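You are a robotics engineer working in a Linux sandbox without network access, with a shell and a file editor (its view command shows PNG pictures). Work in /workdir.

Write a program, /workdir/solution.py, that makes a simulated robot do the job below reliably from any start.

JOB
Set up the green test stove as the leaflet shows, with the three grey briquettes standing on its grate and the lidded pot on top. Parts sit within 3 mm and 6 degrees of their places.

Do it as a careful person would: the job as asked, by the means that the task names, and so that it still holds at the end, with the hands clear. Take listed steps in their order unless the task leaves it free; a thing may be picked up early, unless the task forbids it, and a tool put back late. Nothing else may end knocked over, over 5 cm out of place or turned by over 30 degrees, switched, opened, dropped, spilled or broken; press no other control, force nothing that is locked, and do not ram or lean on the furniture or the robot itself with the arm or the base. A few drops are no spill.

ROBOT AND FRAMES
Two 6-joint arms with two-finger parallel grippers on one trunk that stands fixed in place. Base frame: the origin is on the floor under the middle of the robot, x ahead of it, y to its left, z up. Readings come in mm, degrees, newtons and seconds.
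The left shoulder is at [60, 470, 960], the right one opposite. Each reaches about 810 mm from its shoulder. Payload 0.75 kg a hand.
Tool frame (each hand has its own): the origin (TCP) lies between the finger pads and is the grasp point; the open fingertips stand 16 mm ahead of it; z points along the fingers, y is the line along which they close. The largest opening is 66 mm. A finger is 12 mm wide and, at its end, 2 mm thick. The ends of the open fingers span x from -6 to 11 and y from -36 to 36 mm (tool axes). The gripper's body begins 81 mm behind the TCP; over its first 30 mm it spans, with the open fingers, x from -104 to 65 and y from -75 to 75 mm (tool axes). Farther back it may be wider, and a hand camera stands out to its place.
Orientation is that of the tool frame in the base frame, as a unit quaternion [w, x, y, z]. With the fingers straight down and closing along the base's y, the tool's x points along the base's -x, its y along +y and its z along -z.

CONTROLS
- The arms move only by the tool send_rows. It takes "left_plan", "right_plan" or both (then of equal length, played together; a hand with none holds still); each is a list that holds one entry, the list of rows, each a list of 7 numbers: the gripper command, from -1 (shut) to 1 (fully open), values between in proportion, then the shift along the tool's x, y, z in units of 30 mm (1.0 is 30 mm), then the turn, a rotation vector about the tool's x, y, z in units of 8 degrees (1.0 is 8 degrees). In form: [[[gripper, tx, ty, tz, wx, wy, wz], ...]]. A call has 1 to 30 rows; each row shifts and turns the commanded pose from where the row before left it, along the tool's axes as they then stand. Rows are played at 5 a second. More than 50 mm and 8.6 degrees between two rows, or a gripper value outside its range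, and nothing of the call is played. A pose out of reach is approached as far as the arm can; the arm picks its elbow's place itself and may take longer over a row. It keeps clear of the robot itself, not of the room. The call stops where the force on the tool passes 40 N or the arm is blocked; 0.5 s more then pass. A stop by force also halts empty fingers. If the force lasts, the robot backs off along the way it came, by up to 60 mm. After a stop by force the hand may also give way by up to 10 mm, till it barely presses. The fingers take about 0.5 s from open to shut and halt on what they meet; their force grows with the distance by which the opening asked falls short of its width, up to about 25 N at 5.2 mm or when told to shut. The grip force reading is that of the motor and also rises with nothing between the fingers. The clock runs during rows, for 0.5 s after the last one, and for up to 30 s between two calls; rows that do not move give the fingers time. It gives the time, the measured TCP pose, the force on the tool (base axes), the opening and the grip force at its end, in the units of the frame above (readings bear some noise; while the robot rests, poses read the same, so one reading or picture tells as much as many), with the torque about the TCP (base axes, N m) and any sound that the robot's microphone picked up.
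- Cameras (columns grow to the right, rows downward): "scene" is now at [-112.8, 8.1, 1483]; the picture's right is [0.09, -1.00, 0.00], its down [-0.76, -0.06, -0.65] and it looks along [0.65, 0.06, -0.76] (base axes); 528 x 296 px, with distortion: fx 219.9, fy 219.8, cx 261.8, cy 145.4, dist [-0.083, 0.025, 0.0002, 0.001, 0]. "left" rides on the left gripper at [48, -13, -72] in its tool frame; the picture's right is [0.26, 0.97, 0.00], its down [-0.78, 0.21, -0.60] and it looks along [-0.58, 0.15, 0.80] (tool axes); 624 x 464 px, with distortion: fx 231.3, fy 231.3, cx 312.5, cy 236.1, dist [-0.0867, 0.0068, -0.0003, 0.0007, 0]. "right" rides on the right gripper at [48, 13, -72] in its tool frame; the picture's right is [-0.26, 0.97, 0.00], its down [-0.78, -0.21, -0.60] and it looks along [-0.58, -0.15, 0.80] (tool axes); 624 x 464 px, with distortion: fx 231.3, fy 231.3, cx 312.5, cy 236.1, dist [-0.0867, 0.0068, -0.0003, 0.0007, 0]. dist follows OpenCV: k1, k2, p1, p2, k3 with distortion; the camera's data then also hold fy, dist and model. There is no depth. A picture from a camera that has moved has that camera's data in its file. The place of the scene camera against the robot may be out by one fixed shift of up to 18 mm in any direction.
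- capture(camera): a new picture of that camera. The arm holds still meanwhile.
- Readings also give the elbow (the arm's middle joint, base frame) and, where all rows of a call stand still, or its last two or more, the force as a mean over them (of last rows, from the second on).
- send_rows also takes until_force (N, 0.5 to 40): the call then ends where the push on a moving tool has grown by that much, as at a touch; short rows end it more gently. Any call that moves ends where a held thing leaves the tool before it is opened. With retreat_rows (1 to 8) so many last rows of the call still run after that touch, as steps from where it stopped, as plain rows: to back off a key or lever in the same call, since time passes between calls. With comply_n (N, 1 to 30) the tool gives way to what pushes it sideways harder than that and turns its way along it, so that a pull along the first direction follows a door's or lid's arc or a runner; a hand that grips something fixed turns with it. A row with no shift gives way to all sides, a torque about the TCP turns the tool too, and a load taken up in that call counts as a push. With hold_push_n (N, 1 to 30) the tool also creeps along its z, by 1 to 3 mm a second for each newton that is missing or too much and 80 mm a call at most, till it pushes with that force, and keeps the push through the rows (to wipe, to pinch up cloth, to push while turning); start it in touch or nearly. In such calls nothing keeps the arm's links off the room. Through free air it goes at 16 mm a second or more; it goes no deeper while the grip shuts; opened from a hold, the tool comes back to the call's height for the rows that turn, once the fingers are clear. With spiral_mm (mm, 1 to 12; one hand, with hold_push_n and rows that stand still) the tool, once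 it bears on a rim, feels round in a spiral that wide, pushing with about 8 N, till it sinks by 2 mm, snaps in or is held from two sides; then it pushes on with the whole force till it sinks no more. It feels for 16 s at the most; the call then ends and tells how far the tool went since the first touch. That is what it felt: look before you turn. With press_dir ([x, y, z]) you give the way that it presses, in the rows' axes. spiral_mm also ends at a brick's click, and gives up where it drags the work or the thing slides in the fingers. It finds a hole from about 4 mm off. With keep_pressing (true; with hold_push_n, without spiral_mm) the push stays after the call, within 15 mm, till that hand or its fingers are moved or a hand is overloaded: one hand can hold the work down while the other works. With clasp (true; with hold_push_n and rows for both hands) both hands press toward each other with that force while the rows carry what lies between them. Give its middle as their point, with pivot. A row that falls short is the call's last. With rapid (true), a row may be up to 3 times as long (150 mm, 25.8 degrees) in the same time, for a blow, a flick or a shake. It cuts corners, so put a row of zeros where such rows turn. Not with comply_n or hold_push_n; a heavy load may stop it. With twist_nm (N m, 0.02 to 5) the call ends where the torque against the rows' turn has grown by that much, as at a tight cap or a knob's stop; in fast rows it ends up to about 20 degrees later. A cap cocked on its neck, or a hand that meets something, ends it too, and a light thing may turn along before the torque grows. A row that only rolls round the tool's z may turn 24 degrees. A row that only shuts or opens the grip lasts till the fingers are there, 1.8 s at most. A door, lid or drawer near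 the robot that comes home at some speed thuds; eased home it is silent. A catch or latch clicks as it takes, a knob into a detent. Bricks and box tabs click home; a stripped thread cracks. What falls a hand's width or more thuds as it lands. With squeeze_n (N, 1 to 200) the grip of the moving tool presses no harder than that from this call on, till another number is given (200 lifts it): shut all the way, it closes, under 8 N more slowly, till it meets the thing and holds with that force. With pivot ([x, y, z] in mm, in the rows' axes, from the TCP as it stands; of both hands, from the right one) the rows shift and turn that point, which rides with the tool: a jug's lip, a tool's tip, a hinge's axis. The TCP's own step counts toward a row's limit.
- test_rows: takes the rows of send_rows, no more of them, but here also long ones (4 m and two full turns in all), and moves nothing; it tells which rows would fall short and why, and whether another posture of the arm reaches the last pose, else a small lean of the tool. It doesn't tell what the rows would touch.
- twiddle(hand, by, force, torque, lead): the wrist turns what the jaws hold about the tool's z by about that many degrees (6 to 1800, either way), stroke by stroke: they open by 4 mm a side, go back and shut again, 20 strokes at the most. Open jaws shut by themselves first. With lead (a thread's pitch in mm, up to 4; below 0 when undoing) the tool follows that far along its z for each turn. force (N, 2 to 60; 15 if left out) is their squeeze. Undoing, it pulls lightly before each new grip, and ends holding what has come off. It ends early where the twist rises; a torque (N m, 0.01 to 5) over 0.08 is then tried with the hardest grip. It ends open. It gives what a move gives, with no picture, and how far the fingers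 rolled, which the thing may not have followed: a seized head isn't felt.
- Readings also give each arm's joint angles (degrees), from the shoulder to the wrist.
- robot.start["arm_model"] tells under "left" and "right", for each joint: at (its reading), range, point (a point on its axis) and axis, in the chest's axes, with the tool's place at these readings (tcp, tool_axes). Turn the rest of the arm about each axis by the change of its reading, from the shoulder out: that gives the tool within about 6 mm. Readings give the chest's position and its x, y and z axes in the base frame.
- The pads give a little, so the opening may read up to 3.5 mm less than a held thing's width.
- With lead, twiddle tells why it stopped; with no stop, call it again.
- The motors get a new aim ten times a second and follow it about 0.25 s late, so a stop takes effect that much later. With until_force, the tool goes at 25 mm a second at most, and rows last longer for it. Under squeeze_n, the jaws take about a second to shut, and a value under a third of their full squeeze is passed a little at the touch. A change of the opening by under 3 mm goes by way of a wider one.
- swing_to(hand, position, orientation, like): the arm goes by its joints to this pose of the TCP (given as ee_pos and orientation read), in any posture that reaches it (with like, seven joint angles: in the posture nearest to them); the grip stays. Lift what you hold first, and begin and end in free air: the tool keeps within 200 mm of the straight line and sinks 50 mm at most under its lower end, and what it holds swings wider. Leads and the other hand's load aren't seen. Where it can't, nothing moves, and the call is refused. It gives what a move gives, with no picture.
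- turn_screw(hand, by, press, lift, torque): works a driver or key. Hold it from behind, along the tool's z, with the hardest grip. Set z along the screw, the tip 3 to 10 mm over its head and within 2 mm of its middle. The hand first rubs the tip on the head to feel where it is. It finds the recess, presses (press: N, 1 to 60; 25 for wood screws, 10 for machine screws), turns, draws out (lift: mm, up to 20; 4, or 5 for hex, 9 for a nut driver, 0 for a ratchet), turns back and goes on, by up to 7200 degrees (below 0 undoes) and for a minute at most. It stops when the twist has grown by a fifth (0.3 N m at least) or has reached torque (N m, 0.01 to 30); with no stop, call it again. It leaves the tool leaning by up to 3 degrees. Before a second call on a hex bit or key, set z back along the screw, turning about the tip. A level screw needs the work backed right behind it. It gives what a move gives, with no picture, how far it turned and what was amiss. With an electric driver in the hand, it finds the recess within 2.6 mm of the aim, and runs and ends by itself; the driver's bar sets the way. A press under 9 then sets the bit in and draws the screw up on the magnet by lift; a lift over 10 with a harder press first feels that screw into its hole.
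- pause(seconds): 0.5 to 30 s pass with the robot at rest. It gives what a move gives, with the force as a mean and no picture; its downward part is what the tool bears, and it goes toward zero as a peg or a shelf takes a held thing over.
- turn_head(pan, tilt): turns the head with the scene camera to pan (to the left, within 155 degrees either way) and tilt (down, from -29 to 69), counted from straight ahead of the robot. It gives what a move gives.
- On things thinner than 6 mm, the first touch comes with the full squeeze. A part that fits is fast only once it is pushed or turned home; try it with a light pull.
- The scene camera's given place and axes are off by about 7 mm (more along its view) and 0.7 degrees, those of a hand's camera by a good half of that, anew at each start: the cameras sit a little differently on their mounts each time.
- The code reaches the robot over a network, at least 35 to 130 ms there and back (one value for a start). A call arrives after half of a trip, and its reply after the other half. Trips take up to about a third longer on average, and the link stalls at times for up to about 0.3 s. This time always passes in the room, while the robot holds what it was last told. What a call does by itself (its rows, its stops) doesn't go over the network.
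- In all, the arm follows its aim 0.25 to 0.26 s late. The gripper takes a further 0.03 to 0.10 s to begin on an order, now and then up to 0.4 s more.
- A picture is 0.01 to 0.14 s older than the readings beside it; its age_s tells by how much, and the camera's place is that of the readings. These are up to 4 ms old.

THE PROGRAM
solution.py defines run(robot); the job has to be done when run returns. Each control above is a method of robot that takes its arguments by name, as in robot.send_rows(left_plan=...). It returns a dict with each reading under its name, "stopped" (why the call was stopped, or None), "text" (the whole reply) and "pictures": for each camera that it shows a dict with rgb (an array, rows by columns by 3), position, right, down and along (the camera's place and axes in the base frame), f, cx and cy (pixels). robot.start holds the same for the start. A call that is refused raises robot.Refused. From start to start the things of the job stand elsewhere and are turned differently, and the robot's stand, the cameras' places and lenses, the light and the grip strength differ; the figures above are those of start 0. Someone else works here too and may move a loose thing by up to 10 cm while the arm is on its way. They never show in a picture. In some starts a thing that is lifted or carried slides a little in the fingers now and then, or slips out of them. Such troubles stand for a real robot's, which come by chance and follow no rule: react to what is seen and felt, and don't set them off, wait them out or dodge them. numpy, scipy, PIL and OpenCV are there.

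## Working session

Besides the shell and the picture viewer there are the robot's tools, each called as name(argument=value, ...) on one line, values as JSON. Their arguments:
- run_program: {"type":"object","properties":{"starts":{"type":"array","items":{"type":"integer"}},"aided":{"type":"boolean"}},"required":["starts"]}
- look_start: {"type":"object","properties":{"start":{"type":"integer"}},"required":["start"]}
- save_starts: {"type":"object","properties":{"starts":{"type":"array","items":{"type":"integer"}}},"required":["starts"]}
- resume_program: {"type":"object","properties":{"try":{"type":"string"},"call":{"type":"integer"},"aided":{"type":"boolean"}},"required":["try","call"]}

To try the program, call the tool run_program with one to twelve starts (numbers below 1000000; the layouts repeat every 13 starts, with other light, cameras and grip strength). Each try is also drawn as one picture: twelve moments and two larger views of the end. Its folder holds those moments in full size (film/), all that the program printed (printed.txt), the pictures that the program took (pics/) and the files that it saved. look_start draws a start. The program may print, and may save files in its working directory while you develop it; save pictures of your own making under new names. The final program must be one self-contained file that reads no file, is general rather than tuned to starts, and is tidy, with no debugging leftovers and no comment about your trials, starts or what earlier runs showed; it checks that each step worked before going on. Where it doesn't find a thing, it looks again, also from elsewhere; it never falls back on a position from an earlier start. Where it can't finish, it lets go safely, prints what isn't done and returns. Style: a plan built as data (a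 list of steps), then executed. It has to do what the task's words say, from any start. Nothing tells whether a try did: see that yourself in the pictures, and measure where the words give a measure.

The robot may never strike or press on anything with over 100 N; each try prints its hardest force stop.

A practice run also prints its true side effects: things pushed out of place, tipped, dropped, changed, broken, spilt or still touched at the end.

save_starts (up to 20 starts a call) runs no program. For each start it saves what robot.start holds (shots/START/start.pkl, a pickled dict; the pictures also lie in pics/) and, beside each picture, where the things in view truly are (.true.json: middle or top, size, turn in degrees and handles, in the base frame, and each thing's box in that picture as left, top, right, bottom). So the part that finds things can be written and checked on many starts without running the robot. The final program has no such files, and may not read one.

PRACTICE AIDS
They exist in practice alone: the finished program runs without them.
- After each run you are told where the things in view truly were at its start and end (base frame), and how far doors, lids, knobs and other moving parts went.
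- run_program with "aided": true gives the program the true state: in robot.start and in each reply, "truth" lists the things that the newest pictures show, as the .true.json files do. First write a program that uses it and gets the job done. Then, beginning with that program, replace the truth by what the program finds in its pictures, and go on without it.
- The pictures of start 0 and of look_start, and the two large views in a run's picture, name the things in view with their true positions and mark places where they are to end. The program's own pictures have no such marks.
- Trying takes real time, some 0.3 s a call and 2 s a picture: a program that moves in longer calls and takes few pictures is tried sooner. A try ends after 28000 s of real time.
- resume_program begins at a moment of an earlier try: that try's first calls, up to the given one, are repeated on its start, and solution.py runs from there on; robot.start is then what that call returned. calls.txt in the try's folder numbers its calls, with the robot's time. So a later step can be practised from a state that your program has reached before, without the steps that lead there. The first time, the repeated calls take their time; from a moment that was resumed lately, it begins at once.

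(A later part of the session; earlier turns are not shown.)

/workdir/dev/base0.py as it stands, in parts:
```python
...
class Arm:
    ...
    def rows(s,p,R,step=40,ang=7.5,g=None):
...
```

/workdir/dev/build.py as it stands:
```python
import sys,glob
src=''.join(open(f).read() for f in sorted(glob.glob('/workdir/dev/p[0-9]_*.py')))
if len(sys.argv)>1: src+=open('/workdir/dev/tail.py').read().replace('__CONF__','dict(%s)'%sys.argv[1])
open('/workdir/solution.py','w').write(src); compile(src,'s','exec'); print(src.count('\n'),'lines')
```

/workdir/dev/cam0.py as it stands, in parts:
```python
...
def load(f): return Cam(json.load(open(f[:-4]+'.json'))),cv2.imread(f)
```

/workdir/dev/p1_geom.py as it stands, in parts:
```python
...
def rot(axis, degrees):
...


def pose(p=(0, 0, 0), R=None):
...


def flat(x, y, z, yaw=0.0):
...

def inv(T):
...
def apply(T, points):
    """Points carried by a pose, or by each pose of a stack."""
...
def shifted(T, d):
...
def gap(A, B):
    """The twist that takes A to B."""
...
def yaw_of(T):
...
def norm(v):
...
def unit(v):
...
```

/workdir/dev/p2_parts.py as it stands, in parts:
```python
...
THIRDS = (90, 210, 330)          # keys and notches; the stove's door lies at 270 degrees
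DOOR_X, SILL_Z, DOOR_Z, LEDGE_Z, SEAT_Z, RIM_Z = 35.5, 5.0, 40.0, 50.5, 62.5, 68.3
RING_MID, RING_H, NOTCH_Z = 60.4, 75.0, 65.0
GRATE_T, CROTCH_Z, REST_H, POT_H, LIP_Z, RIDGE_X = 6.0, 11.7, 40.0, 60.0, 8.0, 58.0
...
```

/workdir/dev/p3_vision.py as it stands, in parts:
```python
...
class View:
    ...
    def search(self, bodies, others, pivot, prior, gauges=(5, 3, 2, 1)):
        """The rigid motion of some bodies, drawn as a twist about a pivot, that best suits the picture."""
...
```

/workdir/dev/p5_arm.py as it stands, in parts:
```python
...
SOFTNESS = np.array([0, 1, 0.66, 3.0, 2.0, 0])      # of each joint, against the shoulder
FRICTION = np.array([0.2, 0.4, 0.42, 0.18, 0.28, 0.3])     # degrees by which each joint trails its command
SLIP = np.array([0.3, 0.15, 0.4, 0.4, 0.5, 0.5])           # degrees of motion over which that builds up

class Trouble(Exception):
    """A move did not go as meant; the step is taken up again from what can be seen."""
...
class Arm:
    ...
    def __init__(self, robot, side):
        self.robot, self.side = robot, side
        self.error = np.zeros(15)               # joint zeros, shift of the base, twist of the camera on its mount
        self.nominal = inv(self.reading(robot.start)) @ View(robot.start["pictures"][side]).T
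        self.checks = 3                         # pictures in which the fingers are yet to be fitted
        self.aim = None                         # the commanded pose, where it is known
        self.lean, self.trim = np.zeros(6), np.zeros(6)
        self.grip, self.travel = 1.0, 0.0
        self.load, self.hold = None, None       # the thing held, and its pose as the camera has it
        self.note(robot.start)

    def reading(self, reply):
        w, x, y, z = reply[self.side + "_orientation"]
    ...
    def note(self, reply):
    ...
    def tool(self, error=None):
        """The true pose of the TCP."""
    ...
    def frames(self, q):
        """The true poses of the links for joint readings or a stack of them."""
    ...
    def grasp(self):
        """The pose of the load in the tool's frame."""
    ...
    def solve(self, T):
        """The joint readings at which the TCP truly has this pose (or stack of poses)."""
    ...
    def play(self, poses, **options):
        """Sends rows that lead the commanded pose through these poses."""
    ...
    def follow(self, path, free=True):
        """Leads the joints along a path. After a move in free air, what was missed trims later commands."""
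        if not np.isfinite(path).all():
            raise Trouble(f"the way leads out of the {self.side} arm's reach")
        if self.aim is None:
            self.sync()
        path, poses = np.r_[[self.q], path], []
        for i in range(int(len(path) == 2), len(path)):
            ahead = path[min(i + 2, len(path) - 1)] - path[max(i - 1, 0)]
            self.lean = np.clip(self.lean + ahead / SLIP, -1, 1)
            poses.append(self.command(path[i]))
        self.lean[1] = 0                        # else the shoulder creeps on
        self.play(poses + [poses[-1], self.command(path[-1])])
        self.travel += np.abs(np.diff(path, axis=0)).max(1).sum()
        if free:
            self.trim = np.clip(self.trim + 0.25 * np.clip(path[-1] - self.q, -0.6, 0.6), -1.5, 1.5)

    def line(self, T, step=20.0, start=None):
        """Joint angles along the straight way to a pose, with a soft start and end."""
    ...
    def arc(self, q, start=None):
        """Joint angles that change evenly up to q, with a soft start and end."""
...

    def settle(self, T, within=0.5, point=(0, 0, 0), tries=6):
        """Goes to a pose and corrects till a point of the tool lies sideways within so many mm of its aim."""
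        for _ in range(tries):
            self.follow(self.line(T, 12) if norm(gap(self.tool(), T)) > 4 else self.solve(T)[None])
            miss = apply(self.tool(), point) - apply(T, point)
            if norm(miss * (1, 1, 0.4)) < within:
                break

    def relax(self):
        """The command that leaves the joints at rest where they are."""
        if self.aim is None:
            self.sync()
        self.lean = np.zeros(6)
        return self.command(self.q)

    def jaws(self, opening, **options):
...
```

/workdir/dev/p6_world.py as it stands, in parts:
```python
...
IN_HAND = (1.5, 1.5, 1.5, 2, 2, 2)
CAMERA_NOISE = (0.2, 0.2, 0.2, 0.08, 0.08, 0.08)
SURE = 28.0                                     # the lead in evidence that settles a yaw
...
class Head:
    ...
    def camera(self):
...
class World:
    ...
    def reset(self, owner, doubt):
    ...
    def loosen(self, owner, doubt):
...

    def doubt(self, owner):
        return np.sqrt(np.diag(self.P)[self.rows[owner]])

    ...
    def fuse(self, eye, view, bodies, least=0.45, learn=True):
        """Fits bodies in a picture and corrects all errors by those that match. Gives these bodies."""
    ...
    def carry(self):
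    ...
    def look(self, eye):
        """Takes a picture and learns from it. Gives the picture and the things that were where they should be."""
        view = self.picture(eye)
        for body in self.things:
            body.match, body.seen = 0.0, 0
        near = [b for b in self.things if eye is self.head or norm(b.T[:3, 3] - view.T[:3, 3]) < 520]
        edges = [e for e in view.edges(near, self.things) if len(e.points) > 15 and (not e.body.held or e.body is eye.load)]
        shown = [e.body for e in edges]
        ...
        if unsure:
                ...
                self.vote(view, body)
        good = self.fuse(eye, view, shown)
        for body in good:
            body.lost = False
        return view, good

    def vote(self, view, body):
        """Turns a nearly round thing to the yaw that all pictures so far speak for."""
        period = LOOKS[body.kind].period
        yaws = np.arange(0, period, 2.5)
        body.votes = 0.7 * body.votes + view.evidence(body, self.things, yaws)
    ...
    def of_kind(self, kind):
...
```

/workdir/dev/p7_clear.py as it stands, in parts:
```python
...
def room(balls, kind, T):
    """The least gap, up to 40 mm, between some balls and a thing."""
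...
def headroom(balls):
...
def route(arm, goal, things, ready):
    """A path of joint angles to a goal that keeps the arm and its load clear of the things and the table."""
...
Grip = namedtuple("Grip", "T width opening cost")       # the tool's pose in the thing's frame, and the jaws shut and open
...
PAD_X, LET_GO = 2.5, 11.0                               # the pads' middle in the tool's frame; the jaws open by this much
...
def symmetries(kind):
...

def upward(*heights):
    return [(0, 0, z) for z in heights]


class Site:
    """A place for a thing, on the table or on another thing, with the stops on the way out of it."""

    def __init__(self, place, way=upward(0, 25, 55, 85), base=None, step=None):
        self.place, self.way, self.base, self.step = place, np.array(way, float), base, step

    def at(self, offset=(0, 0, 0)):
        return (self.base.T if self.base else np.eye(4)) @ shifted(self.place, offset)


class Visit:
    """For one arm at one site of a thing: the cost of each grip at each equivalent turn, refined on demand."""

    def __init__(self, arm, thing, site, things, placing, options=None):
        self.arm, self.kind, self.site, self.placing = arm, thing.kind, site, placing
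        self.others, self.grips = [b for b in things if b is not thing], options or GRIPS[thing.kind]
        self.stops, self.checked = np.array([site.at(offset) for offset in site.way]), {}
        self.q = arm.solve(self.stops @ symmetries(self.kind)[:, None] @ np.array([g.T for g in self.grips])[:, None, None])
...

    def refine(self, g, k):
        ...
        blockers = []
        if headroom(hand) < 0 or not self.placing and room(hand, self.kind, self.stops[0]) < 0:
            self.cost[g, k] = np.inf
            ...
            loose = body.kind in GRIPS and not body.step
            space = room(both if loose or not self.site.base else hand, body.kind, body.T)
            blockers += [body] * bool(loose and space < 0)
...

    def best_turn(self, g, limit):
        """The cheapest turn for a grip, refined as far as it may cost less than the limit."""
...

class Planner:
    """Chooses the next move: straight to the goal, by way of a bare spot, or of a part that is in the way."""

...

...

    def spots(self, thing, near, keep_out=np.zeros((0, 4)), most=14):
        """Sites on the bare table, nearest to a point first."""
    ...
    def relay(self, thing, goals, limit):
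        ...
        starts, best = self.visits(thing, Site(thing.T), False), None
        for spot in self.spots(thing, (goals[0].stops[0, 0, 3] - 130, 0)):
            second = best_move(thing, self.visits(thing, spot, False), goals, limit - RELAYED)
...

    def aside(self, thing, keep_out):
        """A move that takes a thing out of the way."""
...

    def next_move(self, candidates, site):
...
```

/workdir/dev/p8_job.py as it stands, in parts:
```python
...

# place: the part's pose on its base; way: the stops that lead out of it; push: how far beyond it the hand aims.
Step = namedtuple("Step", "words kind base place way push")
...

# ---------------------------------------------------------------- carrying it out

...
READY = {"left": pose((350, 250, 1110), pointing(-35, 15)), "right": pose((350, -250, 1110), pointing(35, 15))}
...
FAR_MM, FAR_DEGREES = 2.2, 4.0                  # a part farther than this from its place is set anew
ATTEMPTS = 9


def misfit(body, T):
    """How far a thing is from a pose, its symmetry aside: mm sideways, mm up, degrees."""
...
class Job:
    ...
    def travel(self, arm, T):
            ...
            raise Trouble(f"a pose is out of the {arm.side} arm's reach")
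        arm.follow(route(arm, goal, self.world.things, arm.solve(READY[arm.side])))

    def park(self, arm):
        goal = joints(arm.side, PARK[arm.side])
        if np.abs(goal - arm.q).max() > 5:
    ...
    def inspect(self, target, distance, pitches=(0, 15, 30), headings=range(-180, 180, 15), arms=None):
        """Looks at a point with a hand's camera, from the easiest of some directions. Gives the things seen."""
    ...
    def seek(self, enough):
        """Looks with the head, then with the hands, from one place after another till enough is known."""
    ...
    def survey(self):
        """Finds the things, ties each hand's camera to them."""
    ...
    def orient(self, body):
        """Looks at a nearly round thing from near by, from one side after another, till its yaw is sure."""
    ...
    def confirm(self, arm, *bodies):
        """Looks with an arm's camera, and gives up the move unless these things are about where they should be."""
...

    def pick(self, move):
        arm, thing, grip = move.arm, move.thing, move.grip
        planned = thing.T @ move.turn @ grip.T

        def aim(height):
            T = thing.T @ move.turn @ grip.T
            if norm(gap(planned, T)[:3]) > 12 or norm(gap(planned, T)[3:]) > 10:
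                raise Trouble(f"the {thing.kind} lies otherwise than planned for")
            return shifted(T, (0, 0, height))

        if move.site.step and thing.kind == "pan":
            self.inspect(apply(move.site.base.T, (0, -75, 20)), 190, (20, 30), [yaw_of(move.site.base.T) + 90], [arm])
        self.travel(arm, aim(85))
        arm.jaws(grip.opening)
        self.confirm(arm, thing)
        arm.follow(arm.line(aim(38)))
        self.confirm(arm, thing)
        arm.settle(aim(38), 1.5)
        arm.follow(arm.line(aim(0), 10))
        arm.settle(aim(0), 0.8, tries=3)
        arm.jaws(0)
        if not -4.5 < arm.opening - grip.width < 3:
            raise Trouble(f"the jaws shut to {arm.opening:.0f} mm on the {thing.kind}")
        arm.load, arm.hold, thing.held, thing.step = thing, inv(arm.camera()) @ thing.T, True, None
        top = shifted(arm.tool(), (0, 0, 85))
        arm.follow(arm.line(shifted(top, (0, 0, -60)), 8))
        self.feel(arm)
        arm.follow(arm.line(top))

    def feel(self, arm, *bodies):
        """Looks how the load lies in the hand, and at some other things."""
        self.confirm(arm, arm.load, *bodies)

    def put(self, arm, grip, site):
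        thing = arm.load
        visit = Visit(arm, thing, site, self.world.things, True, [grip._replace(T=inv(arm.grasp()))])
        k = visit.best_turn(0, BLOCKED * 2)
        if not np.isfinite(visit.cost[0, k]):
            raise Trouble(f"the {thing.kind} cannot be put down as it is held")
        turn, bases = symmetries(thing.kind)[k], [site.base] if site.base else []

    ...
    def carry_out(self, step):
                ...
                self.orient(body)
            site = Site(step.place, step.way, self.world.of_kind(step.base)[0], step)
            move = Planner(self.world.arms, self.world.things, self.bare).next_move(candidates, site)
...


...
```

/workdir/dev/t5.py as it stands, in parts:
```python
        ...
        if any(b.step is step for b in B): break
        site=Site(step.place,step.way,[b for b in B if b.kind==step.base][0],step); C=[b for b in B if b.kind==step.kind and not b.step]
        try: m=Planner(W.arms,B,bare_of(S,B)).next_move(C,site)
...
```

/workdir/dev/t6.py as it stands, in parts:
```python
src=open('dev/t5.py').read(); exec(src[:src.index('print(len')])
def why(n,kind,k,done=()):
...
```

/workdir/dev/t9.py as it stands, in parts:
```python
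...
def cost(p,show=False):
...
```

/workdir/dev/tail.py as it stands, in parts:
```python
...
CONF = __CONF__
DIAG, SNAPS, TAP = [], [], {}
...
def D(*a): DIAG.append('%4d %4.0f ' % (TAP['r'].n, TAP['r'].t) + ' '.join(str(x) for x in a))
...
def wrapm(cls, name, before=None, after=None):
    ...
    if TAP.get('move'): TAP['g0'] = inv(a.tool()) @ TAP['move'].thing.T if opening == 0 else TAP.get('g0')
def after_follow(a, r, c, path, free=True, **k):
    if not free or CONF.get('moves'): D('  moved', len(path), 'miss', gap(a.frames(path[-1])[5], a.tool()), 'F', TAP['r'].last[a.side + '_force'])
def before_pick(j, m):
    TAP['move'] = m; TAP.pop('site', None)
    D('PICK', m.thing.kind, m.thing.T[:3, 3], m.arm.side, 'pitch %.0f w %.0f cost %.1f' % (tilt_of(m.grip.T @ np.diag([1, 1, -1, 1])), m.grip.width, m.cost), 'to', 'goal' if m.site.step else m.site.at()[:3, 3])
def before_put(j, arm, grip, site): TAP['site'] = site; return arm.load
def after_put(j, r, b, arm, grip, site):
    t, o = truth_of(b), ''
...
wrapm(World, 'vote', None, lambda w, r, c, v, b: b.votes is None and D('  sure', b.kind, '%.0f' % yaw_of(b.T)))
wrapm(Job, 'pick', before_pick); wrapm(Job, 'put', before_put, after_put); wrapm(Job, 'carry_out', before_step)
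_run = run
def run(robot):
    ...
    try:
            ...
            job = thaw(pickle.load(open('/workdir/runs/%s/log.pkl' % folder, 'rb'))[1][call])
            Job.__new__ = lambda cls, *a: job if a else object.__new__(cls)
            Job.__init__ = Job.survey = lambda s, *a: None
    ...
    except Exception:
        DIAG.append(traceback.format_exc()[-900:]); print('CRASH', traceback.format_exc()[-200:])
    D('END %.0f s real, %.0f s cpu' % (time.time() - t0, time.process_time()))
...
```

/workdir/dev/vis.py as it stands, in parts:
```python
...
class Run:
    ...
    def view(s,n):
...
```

```bash
cd /workdir; python3 - <<'E'
s=open('dev/p5_arm.py').read()
s=s.replace("np.array([0.2, 0.4, 0.42, 0.18, 0.28, 0.3])     # deg","np.array([0.13, 0.38, 0.25, 0.1, 0.1, 0.16])    # deg")
s=s.replace("SLIP = np.array([0.3, 0.15, 0.4, 0.4, 0.5, 0.5])           # degrees","SLIP = 0.12                                                 # degrees")
s=s.replace("self.lean = np.clip(self.lean + ahead / SLIP, -1, 1)","self.lean = np.clip(ahead / SLIP + self.lean * (len(path) > 2), -1, 1)")
s=s.replace("self.trim + 0.25 * np.clip","self.trim + 0.2 * np.clip")
s=s.replace("def settle(self, T, within=0.5, point=(0, 0, 0), tries=6):","def settle(self, T, within, point=(0, 0, 0), tries=4):")
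s=s.replace('''        for _ in range(tries):
            self.follow(self.line(T, 12) if norm(gap(self.tool(), T)) > 4 else self.solve(T)[None])
            miss = apply(self.tool(), point) - apply(T, point)
            if norm(miss * (1, 1, 0.4)) < within:
                break
''','''        for _ in range(tries):
            far = norm(gap(self.tool(), T)) > 4
            if not far and norm((apply(self.tool(), point) - apply(T, point)) * (1, 1, 0.5)) < within:
                break
            self.follow(self.line(T, 12) if far else self.solve(T)[None])
''')
s=s.replace('''        self.note(robot.start)

''','''        self.trail = []                         # joint angles on the way into a tight place
        self.note(robot.start)

''')
s=s.replace('''    def relax(self):''','''    def back_out(self, keep=0):
        """Retraces the way into a tight place, up to its stop of this number."""
        stops, self.trail = [self.q, *self.trail[keep:][::-1]], self.trail[:keep]
        if len(stops) > 1:
            self.follow(np.concatenate([self.arc(b, a) for a, b in zip(stops, stops[1:])]), False)

    def relax(self):''')
open('dev/p5_arm.py','w').write(s)

s=open('dev/p6_world.py').read()
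s=s.replace('''    def doubt(self, owner):''','''    def jolt(self, bodies, mm, degrees):
        """Allows for a common slide and turn of some bodies about the first of them."""
        A = np.zeros((len(self.P), 3))
        for body in bodies:
            x, y = np.radians(body.T[:2, 3] - bodies[0].T[:2, 3])
            A[self.rows[body][[0, 1, 5]]] = [(1, 0, -y), (0, 1, x), (0, 0, 1)]
        self.P += A * np.square([mm, mm, degrees]) @ A.T

    def assembly(self):
        return [b for b in self.things if b.kind == "stove"] + [b for b in self.things if b.step]

    def doubt(self, owner):''')
s=s.replace('''        good = self.fuse(eye, view, shown)
''','''        good = self.fuse(eye, view, shown)
        if eye.load in shown and eye.load not in good:
            hold, slid = eye.hold, view.search([eye.load], self.things, eye.tool(), np.diag(np.square(SLID)))
            eye.hold = inv(view.T) @ slid @ eye.load.T
            self.carry()
            good += self.fuse(eye, view, [eye.load], 0.55, learn=False)
            eye.hold = eye.hold if eye.load in good else hold
            self.carry()
''').replace("CAMERA_NOISE = ","SLID = (5, 5, 7, 9, 9, 5)\nCAMERA_NOISE = ")
open('dev/p6_world.py','w').write(s)

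s=open('dev/p7_clear.py').read()
a=s.index('def upward'); b=s.index('class Visit')
s=s[:a]+'''def upward(*heights):
    return [flat(0, 0, z) for z in heights]


class Site:
    """A place for a thing, on the table or on another thing. The stops on the way in are poses relative to that place:
    those of the approach lie in free air, those of the insertion may touch, and the last of them lies beyond the place."""

    def __init__(self, place, base=None, step=None):
        self.place, self.base, self.step = place, base, step
        vertical = [inv(place) @ T @ place for T in upward(85, 45, 16, 1, -3.5)]
        self.approach, self.insertion = (step.approach, step.insertion) if step else (vertical[:3], vertical[3:])

    def at(self, stop=np.eye(4)):
        return (self.base.T if self.base else np.eye(4)) @ self.place @ stop


'''+s[b:]
s=s.replace("np.array([site.at(offset) for offset in site.way]), {}","site.at(np.array(site.approach + site.insertion[:-1])), {}")
s=s.replace("room(hand, self.kind, self.stops[0])","room(hand, self.kind, self.site.at())").replace("goals[0].stops[0, 0, 3] - 130","goals[0].site.at()[0, 3] - 130")
s=s.replace('''    def aside(self, thing, keep_out):''','''    def set_down(self, arm):
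        """A spot on the table for what an arm holds."""
        for spot in self.spots(arm.load, arm.load.T[:2, 3], most=40):
            if held_turn(arm, spot, self.things) is not None:
                return spot
        raise Trouble(f"there is no place to put the {arm.load.kind} down")

    def aside(self, thing, keep_out):''')
s=s.replace('''class Planner:''','''def held_turn(arm, site, things):
    """The best equivalent turn at which an arm can put its load at a site as it holds it, or None."""
    visit = Visit(arm, arm.load, site, things, True, [Grip(inv(arm.grasp()), arm.opening, None, 0)])
    k = visit.best_turn(0, np.inf)
    return symmetries(arm.load.kind)[k] if np.isfinite(visit.cost[0, k]) and not visit.checked[0, k][0] else None


class Planner:''')
s=s.replace("space = room(both if loose or not self.site.base else hand, body.kind, body.T)","space = room(both if loose or not self.site.base else hand, body.kind, body.T) + self.lenience")
s=s.replace("        self.others, self.grips =","        self.lenience = 2.0 if options else 0.0     # with the thing in hand, the margins may be used\n        self.others, self.grips =")
s=s.replace("if headroom(hand) < 0 or","if headroom(hand) + self.lenience < 0 or")
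open('dev/p7_clear.py','w').write(s)

s=open('dev/p8_job.py').read()
a=s.index('# place: the part'); b=s.index('# ---------------------------------------------------------------- carrying')
s=s[:a]+'''def swung(x, y, z, axis, degrees, pivot):
    """A shift, with a turn about a point of the part."""
    return pose(np.add(pivot, (x, y, z)), rot(axis, degrees)) @ pose(np.negative(pivot))


# The pan and the rests have about a millimetre of play. They go in askew with one edge leading, are brought to bear
# on that side, and are then straightened.
PAN_WAY = [swung(x, y, z, "z", yaw, (0, 69.5, 0)) for x, y, z, yaw in (
    (-3.5, -132, 80, 8), (-3.5, -132, 35, 8), (-3.5, -129, 3.3, 8), (-3.5, -118, 3.3, 8), (-3.5, -111.5, 3.3, 8), (3.5, -111, 3.3, 8),
    (3, -104, 3.3, 7), (1.5, -97, 3, 4.5), (0, -80, 2.5, 1), (0, -45, 2, 0), (0, -4, 1, 0), (0, 4.5, -1, 0))]
REST_WAY = [swung(0, y, z, "x", -roll, (0, 0, CROTCH_Z)) for y, z, roll in (
    (0, 60, 0), (-2.5, 28, 10), (-2.5, 15, 10), (-2.5, 8.5, 10), (4, 7, 10), (1.5, 1.5, 3), (0, -3.5, 0))]

# place is the part's pose on its base; preview is a point of the base that the load will hide from the hand's camera.
Step = namedtuple("Step", "words kind base place approach insertion preview", defaults=[None])
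PLAN = [
    Step("slide the ash pan into the door", "pan", "stove", flat(0, -24, SILL_Z), PAN_WAY[:3], PAN_WAY[3:], (0, -75, 20)),
    Step("lay the grate in its recess", "grate", "stove", flat(0, 0, LEDGE_Z), upward(60, 26), upward(14, 6, 1, -3.5)),
    *[Step(f"stand the {which} briquette on the grate", "briquette", "stove",
           flat(0, 0, 0, angle) @ flat(28, 0, LEDGE_Z + GRATE_T), upward(85, 50, 14), upward(1, -3.5))
      for which, angle in (("first", 30), ("second", 270), ("third", 150))],
    Step("set the fire ring on the keys", "ring", "stove", flat(0, 0, SEAT_Z), upward(80, 45, 15), upward(7, 1, -4)),
    *[Step(f"set the {which} pot rest in its notch", "rest", "ring",
           flat(0, 0, 0, angle) @ flat(RING_MID, 0, NOTCH_Z - CROTCH_Z), REST_WAY[:2], REST_WAY[2:])
      for which, angle in zip(("first", "second", "third"), THIRDS)],
    Step("set the pot on the rests", "pot", "stove", flat(0, 0, SEAT_Z + NOTCH_Z - CROTCH_Z + REST_H), upward(45, 12), upward(1, -3.5)),
    Step("put the lid on the pot", "lid", "pot", flat(0, 0, POT_H - LIP_Z), upward(45, 15), upward(1, -3.5)),
]


'''+s[b:]
s=s.replace('''        arm.follow(route(arm, goal, self.world.things, arm.solve(READY[arm.side])))

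    def park''','''        arm.follow(route(arm, goal, self.world.things, arm.solve(READY[arm.side])))
        arm.trail = [arm.q]

    def park''')
s=s.replace("ATTEMPTS = 9\n","SHORT_MM = 3.5                                  # a part that stays this far behind its aim has met something\nRETRY_SHIFTS = [(0, 0), (0, 0), (1.2, 0.7), (-1.2, 0.7), (0, -1.4)]\nATTEMPTS = 9\n")
a=s.index('    def pick(self')
s=s[:a]+'''    def pick(self, move):
        arm, thing, grip, site = move.arm, move.thing, move.grip, move.site
        planned = thing.T @ move.turn @ grip.T

        def aim(height):
            T = thing.T @ move.turn @ grip.T
            if norm(gap(planned, T)[:3]) > 12 or norm(gap(planned, T)[3:]) > 10:
                raise Trouble(f"the {thing.kind} lies otherwise than planned for")
            return shifted(T, (0, 0, height))

        if site.step and site.step.preview:
            self.inspect(apply(site.base.T, site.step.preview), 190, (20, 30), [yaw_of(site.base.T) + 90], [arm])
        self.travel(arm, aim(85))
        arm.jaws(grip.opening)
        self.confirm(arm, thing)
        arm.follow(arm.line(aim(38)))
        self.confirm(arm, thing)
        arm.settle(aim(38), 2.0)
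        arm.follow(arm.line(aim(0), 10), False)
        if arm.tool()[2, 3] > aim(0)[2, 3] + 5:
            raise Trouble(f"the fingers met something on their way round the {thing.kind}")
        arm.settle(aim(0), 0.9, tries=3)
        arm.jaws(0)
        if not -4.5 < arm.opening - grip.width < 3:
            self.world.loosen(thing, (5, 5, 0, 0, 0, 5))
            raise Trouble(f"the jaws shut to {arm.opening:.0f} mm on the {thing.kind}")
        arm.load, arm.hold, arm.width, thing.held, thing.step = thing, inv(arm.camera()) @ thing.T, arm.opening, True, None
        top = shifted(arm.tool(), (0, 0, 85))
        arm.follow(arm.line(shifted(top, (0, 0, -60)), 8))
        self.confirm(arm, thing)
        arm.follow(arm.line(top))
        arm.trail = []

    def put(self, arm, site):
        thing, turn = arm.load, held_turn(arm, site, self.world.things)
        if turn is None:
            raise Trouble(f"the {thing.kind} cannot be put there as it is held")
        watched = [thing, site.base] if site.base else [thing]

        def aim(stop, shift=(0, 0)):
            return site.at(flat(*shift, 0) @ stop) @ turn @ inv(arm.grasp())

        self.travel(arm, aim(site.approach[0]))
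        self.confirm(arm, *watched)
        for stop in site.approach[1:-1]:
            arm.follow(arm.line(aim(stop), 14))
            self.confirm(arm, *watched)
            arm.trail.append(arm.q)
        entry = len(arm.trail)
        for shift in RETRY_SHIFTS:
            arm.settle(aim(site.approach[-1]), 2.0)
            self.confirm(arm, *watched)
            arm.settle(aim(site.approach[-1], shift), 0.7, arm.grasp()[:3, 3])
            if self.insert(arm, site, [aim(stop, shift) for stop in site.insertion]):
                break
            arm.back_out(entry)
        else:
            raise Trouble(f"the {thing.kind} does not go in")
        self.release(arm)
        thing.step = site.step
        arm.follow(arm.line(shifted(arm.tool(), (0, 0, 60))))
        self.confirm(arm, thing)
        if site.step and not self.sits(thing):
            thing.step = None
            raise Trouble(f"the {thing.kind} does not sit right")

    def insert(self, arm, site, poses):
        """Leads the load through some poses of the tool, stopping where it lags. Tells whether it got home."""
        way = unit(site.at()[:3, 3] - site.at(site.approach[-1])[:3, 3])
        if site.base:
            self.world.jolt(self.world.assembly(), 0.3, 0.3)
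        for T in poses:
            arm.trail.append(arm.q)
            arm.follow(arm.line(T, 6), False)
            at = (arm.tool() @ arm.grasp())[:3, 3]
            if min(((T @ arm.grasp())[:3, 3] - at) @ way, (site.at()[:3, 3] - at) @ way) > SHORT_MM:
                self.world.jolt(self.world.assembly(), 1.5, 1.5)
                return False
        self.confirm(arm, arm.load)
        return (site.at()[:3, 3] - arm.load.T[:3, 3]) @ way < SHORT_MM

    def release(self, arm):
        self.world.carry()
        self.world.reset(arm.load, (1.5, 1.5, 1.5, 1.5, 1.5, 2))
        arm.load.held, arm.load, arm.trail = False, None, []
        arm.jaws(arm.opening + LET_GO)

    def site(self, step):
        return Site(step.place, self.world.of_kind(step.base)[0], step)

    def sits(self, body):
        sideways, up, degrees = misfit(body, self.site(body.step).at())
        return sideways < FAR_MM and abs(up) < SHORT_MM and degrees < FAR_DEGREES

    def recover(self):
        """After trouble: notes what was dropped, opens empty jaws and backs the hands out."""
        for arm in self.world.arms:
            if arm.load and (arm.opening < arm.width - 3 or arm.load.lost):
                self.world.carry()
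                arm.load.held, arm.load.lost, arm.load = False, True, None
            if not arm.load and arm.grip == -1:
                arm.jaws(arm.opening + 2 * LET_GO)
            arm.back_out()

    def advance(self, step):
        """One move toward getting a step done."""
        world = self.world
        planner = Planner(world.arms, world.things, self.bare)

        def candidates():
            return [b for b in world.of_kind(step.kind) if not b.step]

        for arm in world.arms:
            if arm.load:
                fit = arm.load.kind == step.kind and world.of_kind(step.base) and held_turn(arm, self.site(step), world.things) is not None
                return self.put(arm, self.site(step) if fit else planner.set_down(arm))
        if not (candidates() and world.of_kind(step.base)):
            self.seek(lambda: candidates() and world.of_kind(step.base))
        for body in candidates() + world.of_kind(step.base):
            self.orient(body)
        move = planner.next_move(candidates(), self.site(step))
        self.pick(move)
        self.put(move.arm, move.site)

    def carry_out(self, step):
        for _ in range(ATTEMPTS):
            try:
                self.recover()
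                if any(b.step is step for b in self.world.things):
                    return
                self.advance(step)
            except Trouble as trouble:
                print(f"{step.words}: {trouble}")
        raise Trouble("could not " + step.words)


def run(robot):
    job = Job(robot)
    job.survey()
    for step in PLAN:
        job.carry_out(step)
'''
open('dev/p8_job.py','w').write(s)
s=open('dev/p5_arm.py').read()
s=s.replace("        self.trail = [] ","        self.width = 0.0                        # the opening at which it was gripped\n        self.trail = [] ")
open('dev/p5_arm.py','w').write(s)
s=open('dev/tail.py').read()
s=s.replace("def before_put(j, arm, grip, site)","def before_put(j, arm, site)").replace("def after_put(j, r, b, arm, grip, site)","def after_put(j, r, b, arm, site)")
s=s.replace("wrapm(Job, 'pick', before_pick);","wrapm(Job, 'insert', None, lambda j, r, c, arm, site, poses: D('  insert', r, (inv(site.at()) @ arm.tool() @ arm.grasp())[:3, 3])); wrapm(Job, 'pick', before_pick);")
s=s.replace('''def after_follow(a, r, c, path, free=True, **k):
    if not free or CONF.get('moves'): D('  moved', len(path), 'miss', gap(a.frames(path[-1])[5], a.tool()), 'F', TAP['r'].last[a.side + '_force'])''','''def after_follow(a, r, c, path, free=True, **k):
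    if a.load and 'site' in TAP and not free:
        at = lambda T: (inv(TAP['site'].at()) @ T @ a.grasp())[:3, 3]
        if CONF.get('moves'): D('    aim', at(a.frames(path[-1])[5]), 'at', at(a.tool()))
    elif CONF.get('moves') and norm(gap(a.frames(path[-1])[5], a.tool())[:3]) > 3: D('  moved', len(path), 'miss', gap(a.frames(path[-1])[5], a.tool()))''')
s=s.replace("            Job.__new__","            for a in job.world.arms: a.__dict__.setdefault('trail', [])\n            Job.__new__")
s=s.replace("print('CRASH', traceback.format_exc()[-200:])","print('CRASH', traceback.format_exc()[-80:])").replace("format_exc()[-900:]","format_exc()[-500:]")
open('dev/tail.py','w').write(s)
s=open('dev/t5.py').read()
s=s.replace("Site(step.place,step.way,","Site(step.place,")
open('dev/t5.py','w').write(s)
E
OMP_NUM_THREADS=1 python3 dev/t5.py; python3 dev/build.py "moves=1,resume=('016_start11',12)"
```

```text
0  br:R0/0>(275,25) pa:R0/8>(310,-90) pa:R20/2 gr:L10/1 br:R40/4 br:R30/2 br:L10/1 ri:R0/7>(325,-70) ri:L0/1 re:L10/2 re:L20/3 re:L30/4e po:L40/5 li:R50/4 7s
1  br:R0/0>(275,20) pa:R20/3 gr:L20/1 br:R40/4 br:R30/2 br:L10/1 ri:R0/7>(325,-70) ri:L0/1 re:L0/2 re:L0/2 re:L20/2 po:L20/1 li:R50/3 4s
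2  br:R0/0>(275,-295) re:R0/0>(280,5) pa:R20/4 gr:L10/1 br:R40/4 br:R30/3 br:R0/7>(285,-70) br:L10/1 ri:L20/6 re:L0/2 re:L10/2 re:L20/2 po:L20/2 li:R50/3 10s
3  re:R0/0>(290,-110) pa:R20/4 gr:L10/1 br:R40/3 br:R30/2 br:R0/7>(230,-35) br:L10/1 ri:L20/5 re:L20/3e re:L10/2 re:L10/2 po:L0/1 li:R40/2 6s
4  pa:R20/3 gr:L20/1 br:R40/3 br:R30/2 br:R0/7>(330,-75) br:L20/1 ri:R30/7 re:L20/3e re:L10/2 re:L0/10>(330,15) re:L40/4 po:NONE li:R50/3 5s
5  br:R0/1>(405,-60) pa:R10/8>(305,0) pa:R20/2 gr:L20/1 br:R40/4 br:R30/2 br:L20/2 ri:R0/7>(325,-70) ri:L0/1 re:L10/2 re:L0/1 re:L20/3 po:L0/2 li:R50/3 6s
6  pa:R5/8>(255,0) pa:R20/2 gr:L10/1 br:R50/5 br:R40/3 br:R0/7>(230,-35) br:L10/1 ri:L0/1 re:L10/2 re:L10/2 re:L0/1 po:L0/0 li:R50/4 3s
7  br:R0/0>(280,35) pa:R20/3 gr:L20/1 br:R40/4 br:R30/2 br:L10/1 ri:R0/7>(325,-70) ri:L0/1 re:L0/1 re:L0/2 re:L20/3 po:L30/3 li:R50/3 4s
8  br:R0/0>(440,-260) br:R0/1>(425,-75) re:L0/0>(335,70) pa:R30/8 gr:L10/1 br:L30/3 br:R50/5 br:R0/7>(335,-5) br:L10/1 ri:L30/6 re:L10/2 re:L10/2 re:L20/2 po:L25/4e li:R40/9>(370,0) li:L10/0 12s
9  re:R0/1>(280,0) pa:R20/4 gr:L20/1 br:R40/4 br:R30/2 br:R0/7>(315,-65) br:L10/1 ri:R0/7>(360,-75) ri:L0/1 re:L0/1 re:L10/2 re:L20/4 po:L25/4e li:R50/3 6s
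10  br:R0/1>(275,-195) pa:R20/4 gr:L10/1 br:R40/4 br:R30/2 br:L40/4 ri:R0/7>(325,-70) ri:L0/1 re:L0/2 re:L10/4e re:L20/2 po:L30/4 li:R50/3 5s
11  pa:R20/4 gr:L10/1 br:R30/2 br:R20/1 br:R30/6 ri:R10/2 re:L10/2 re:L0/1 re:L20/2 po:L25/4e li:R30/1 1s
12  pa:R20/5 gr:L10/1 br:R50/5 br:R40/3 br:R0/6>(335,-5) br:L10/1 ri:R0/7>(375,-30) ri:L0/1 re:L10/3e re:L0/1 re:L30/3 po:NONE li:R60/5 4s
1621 lines
```

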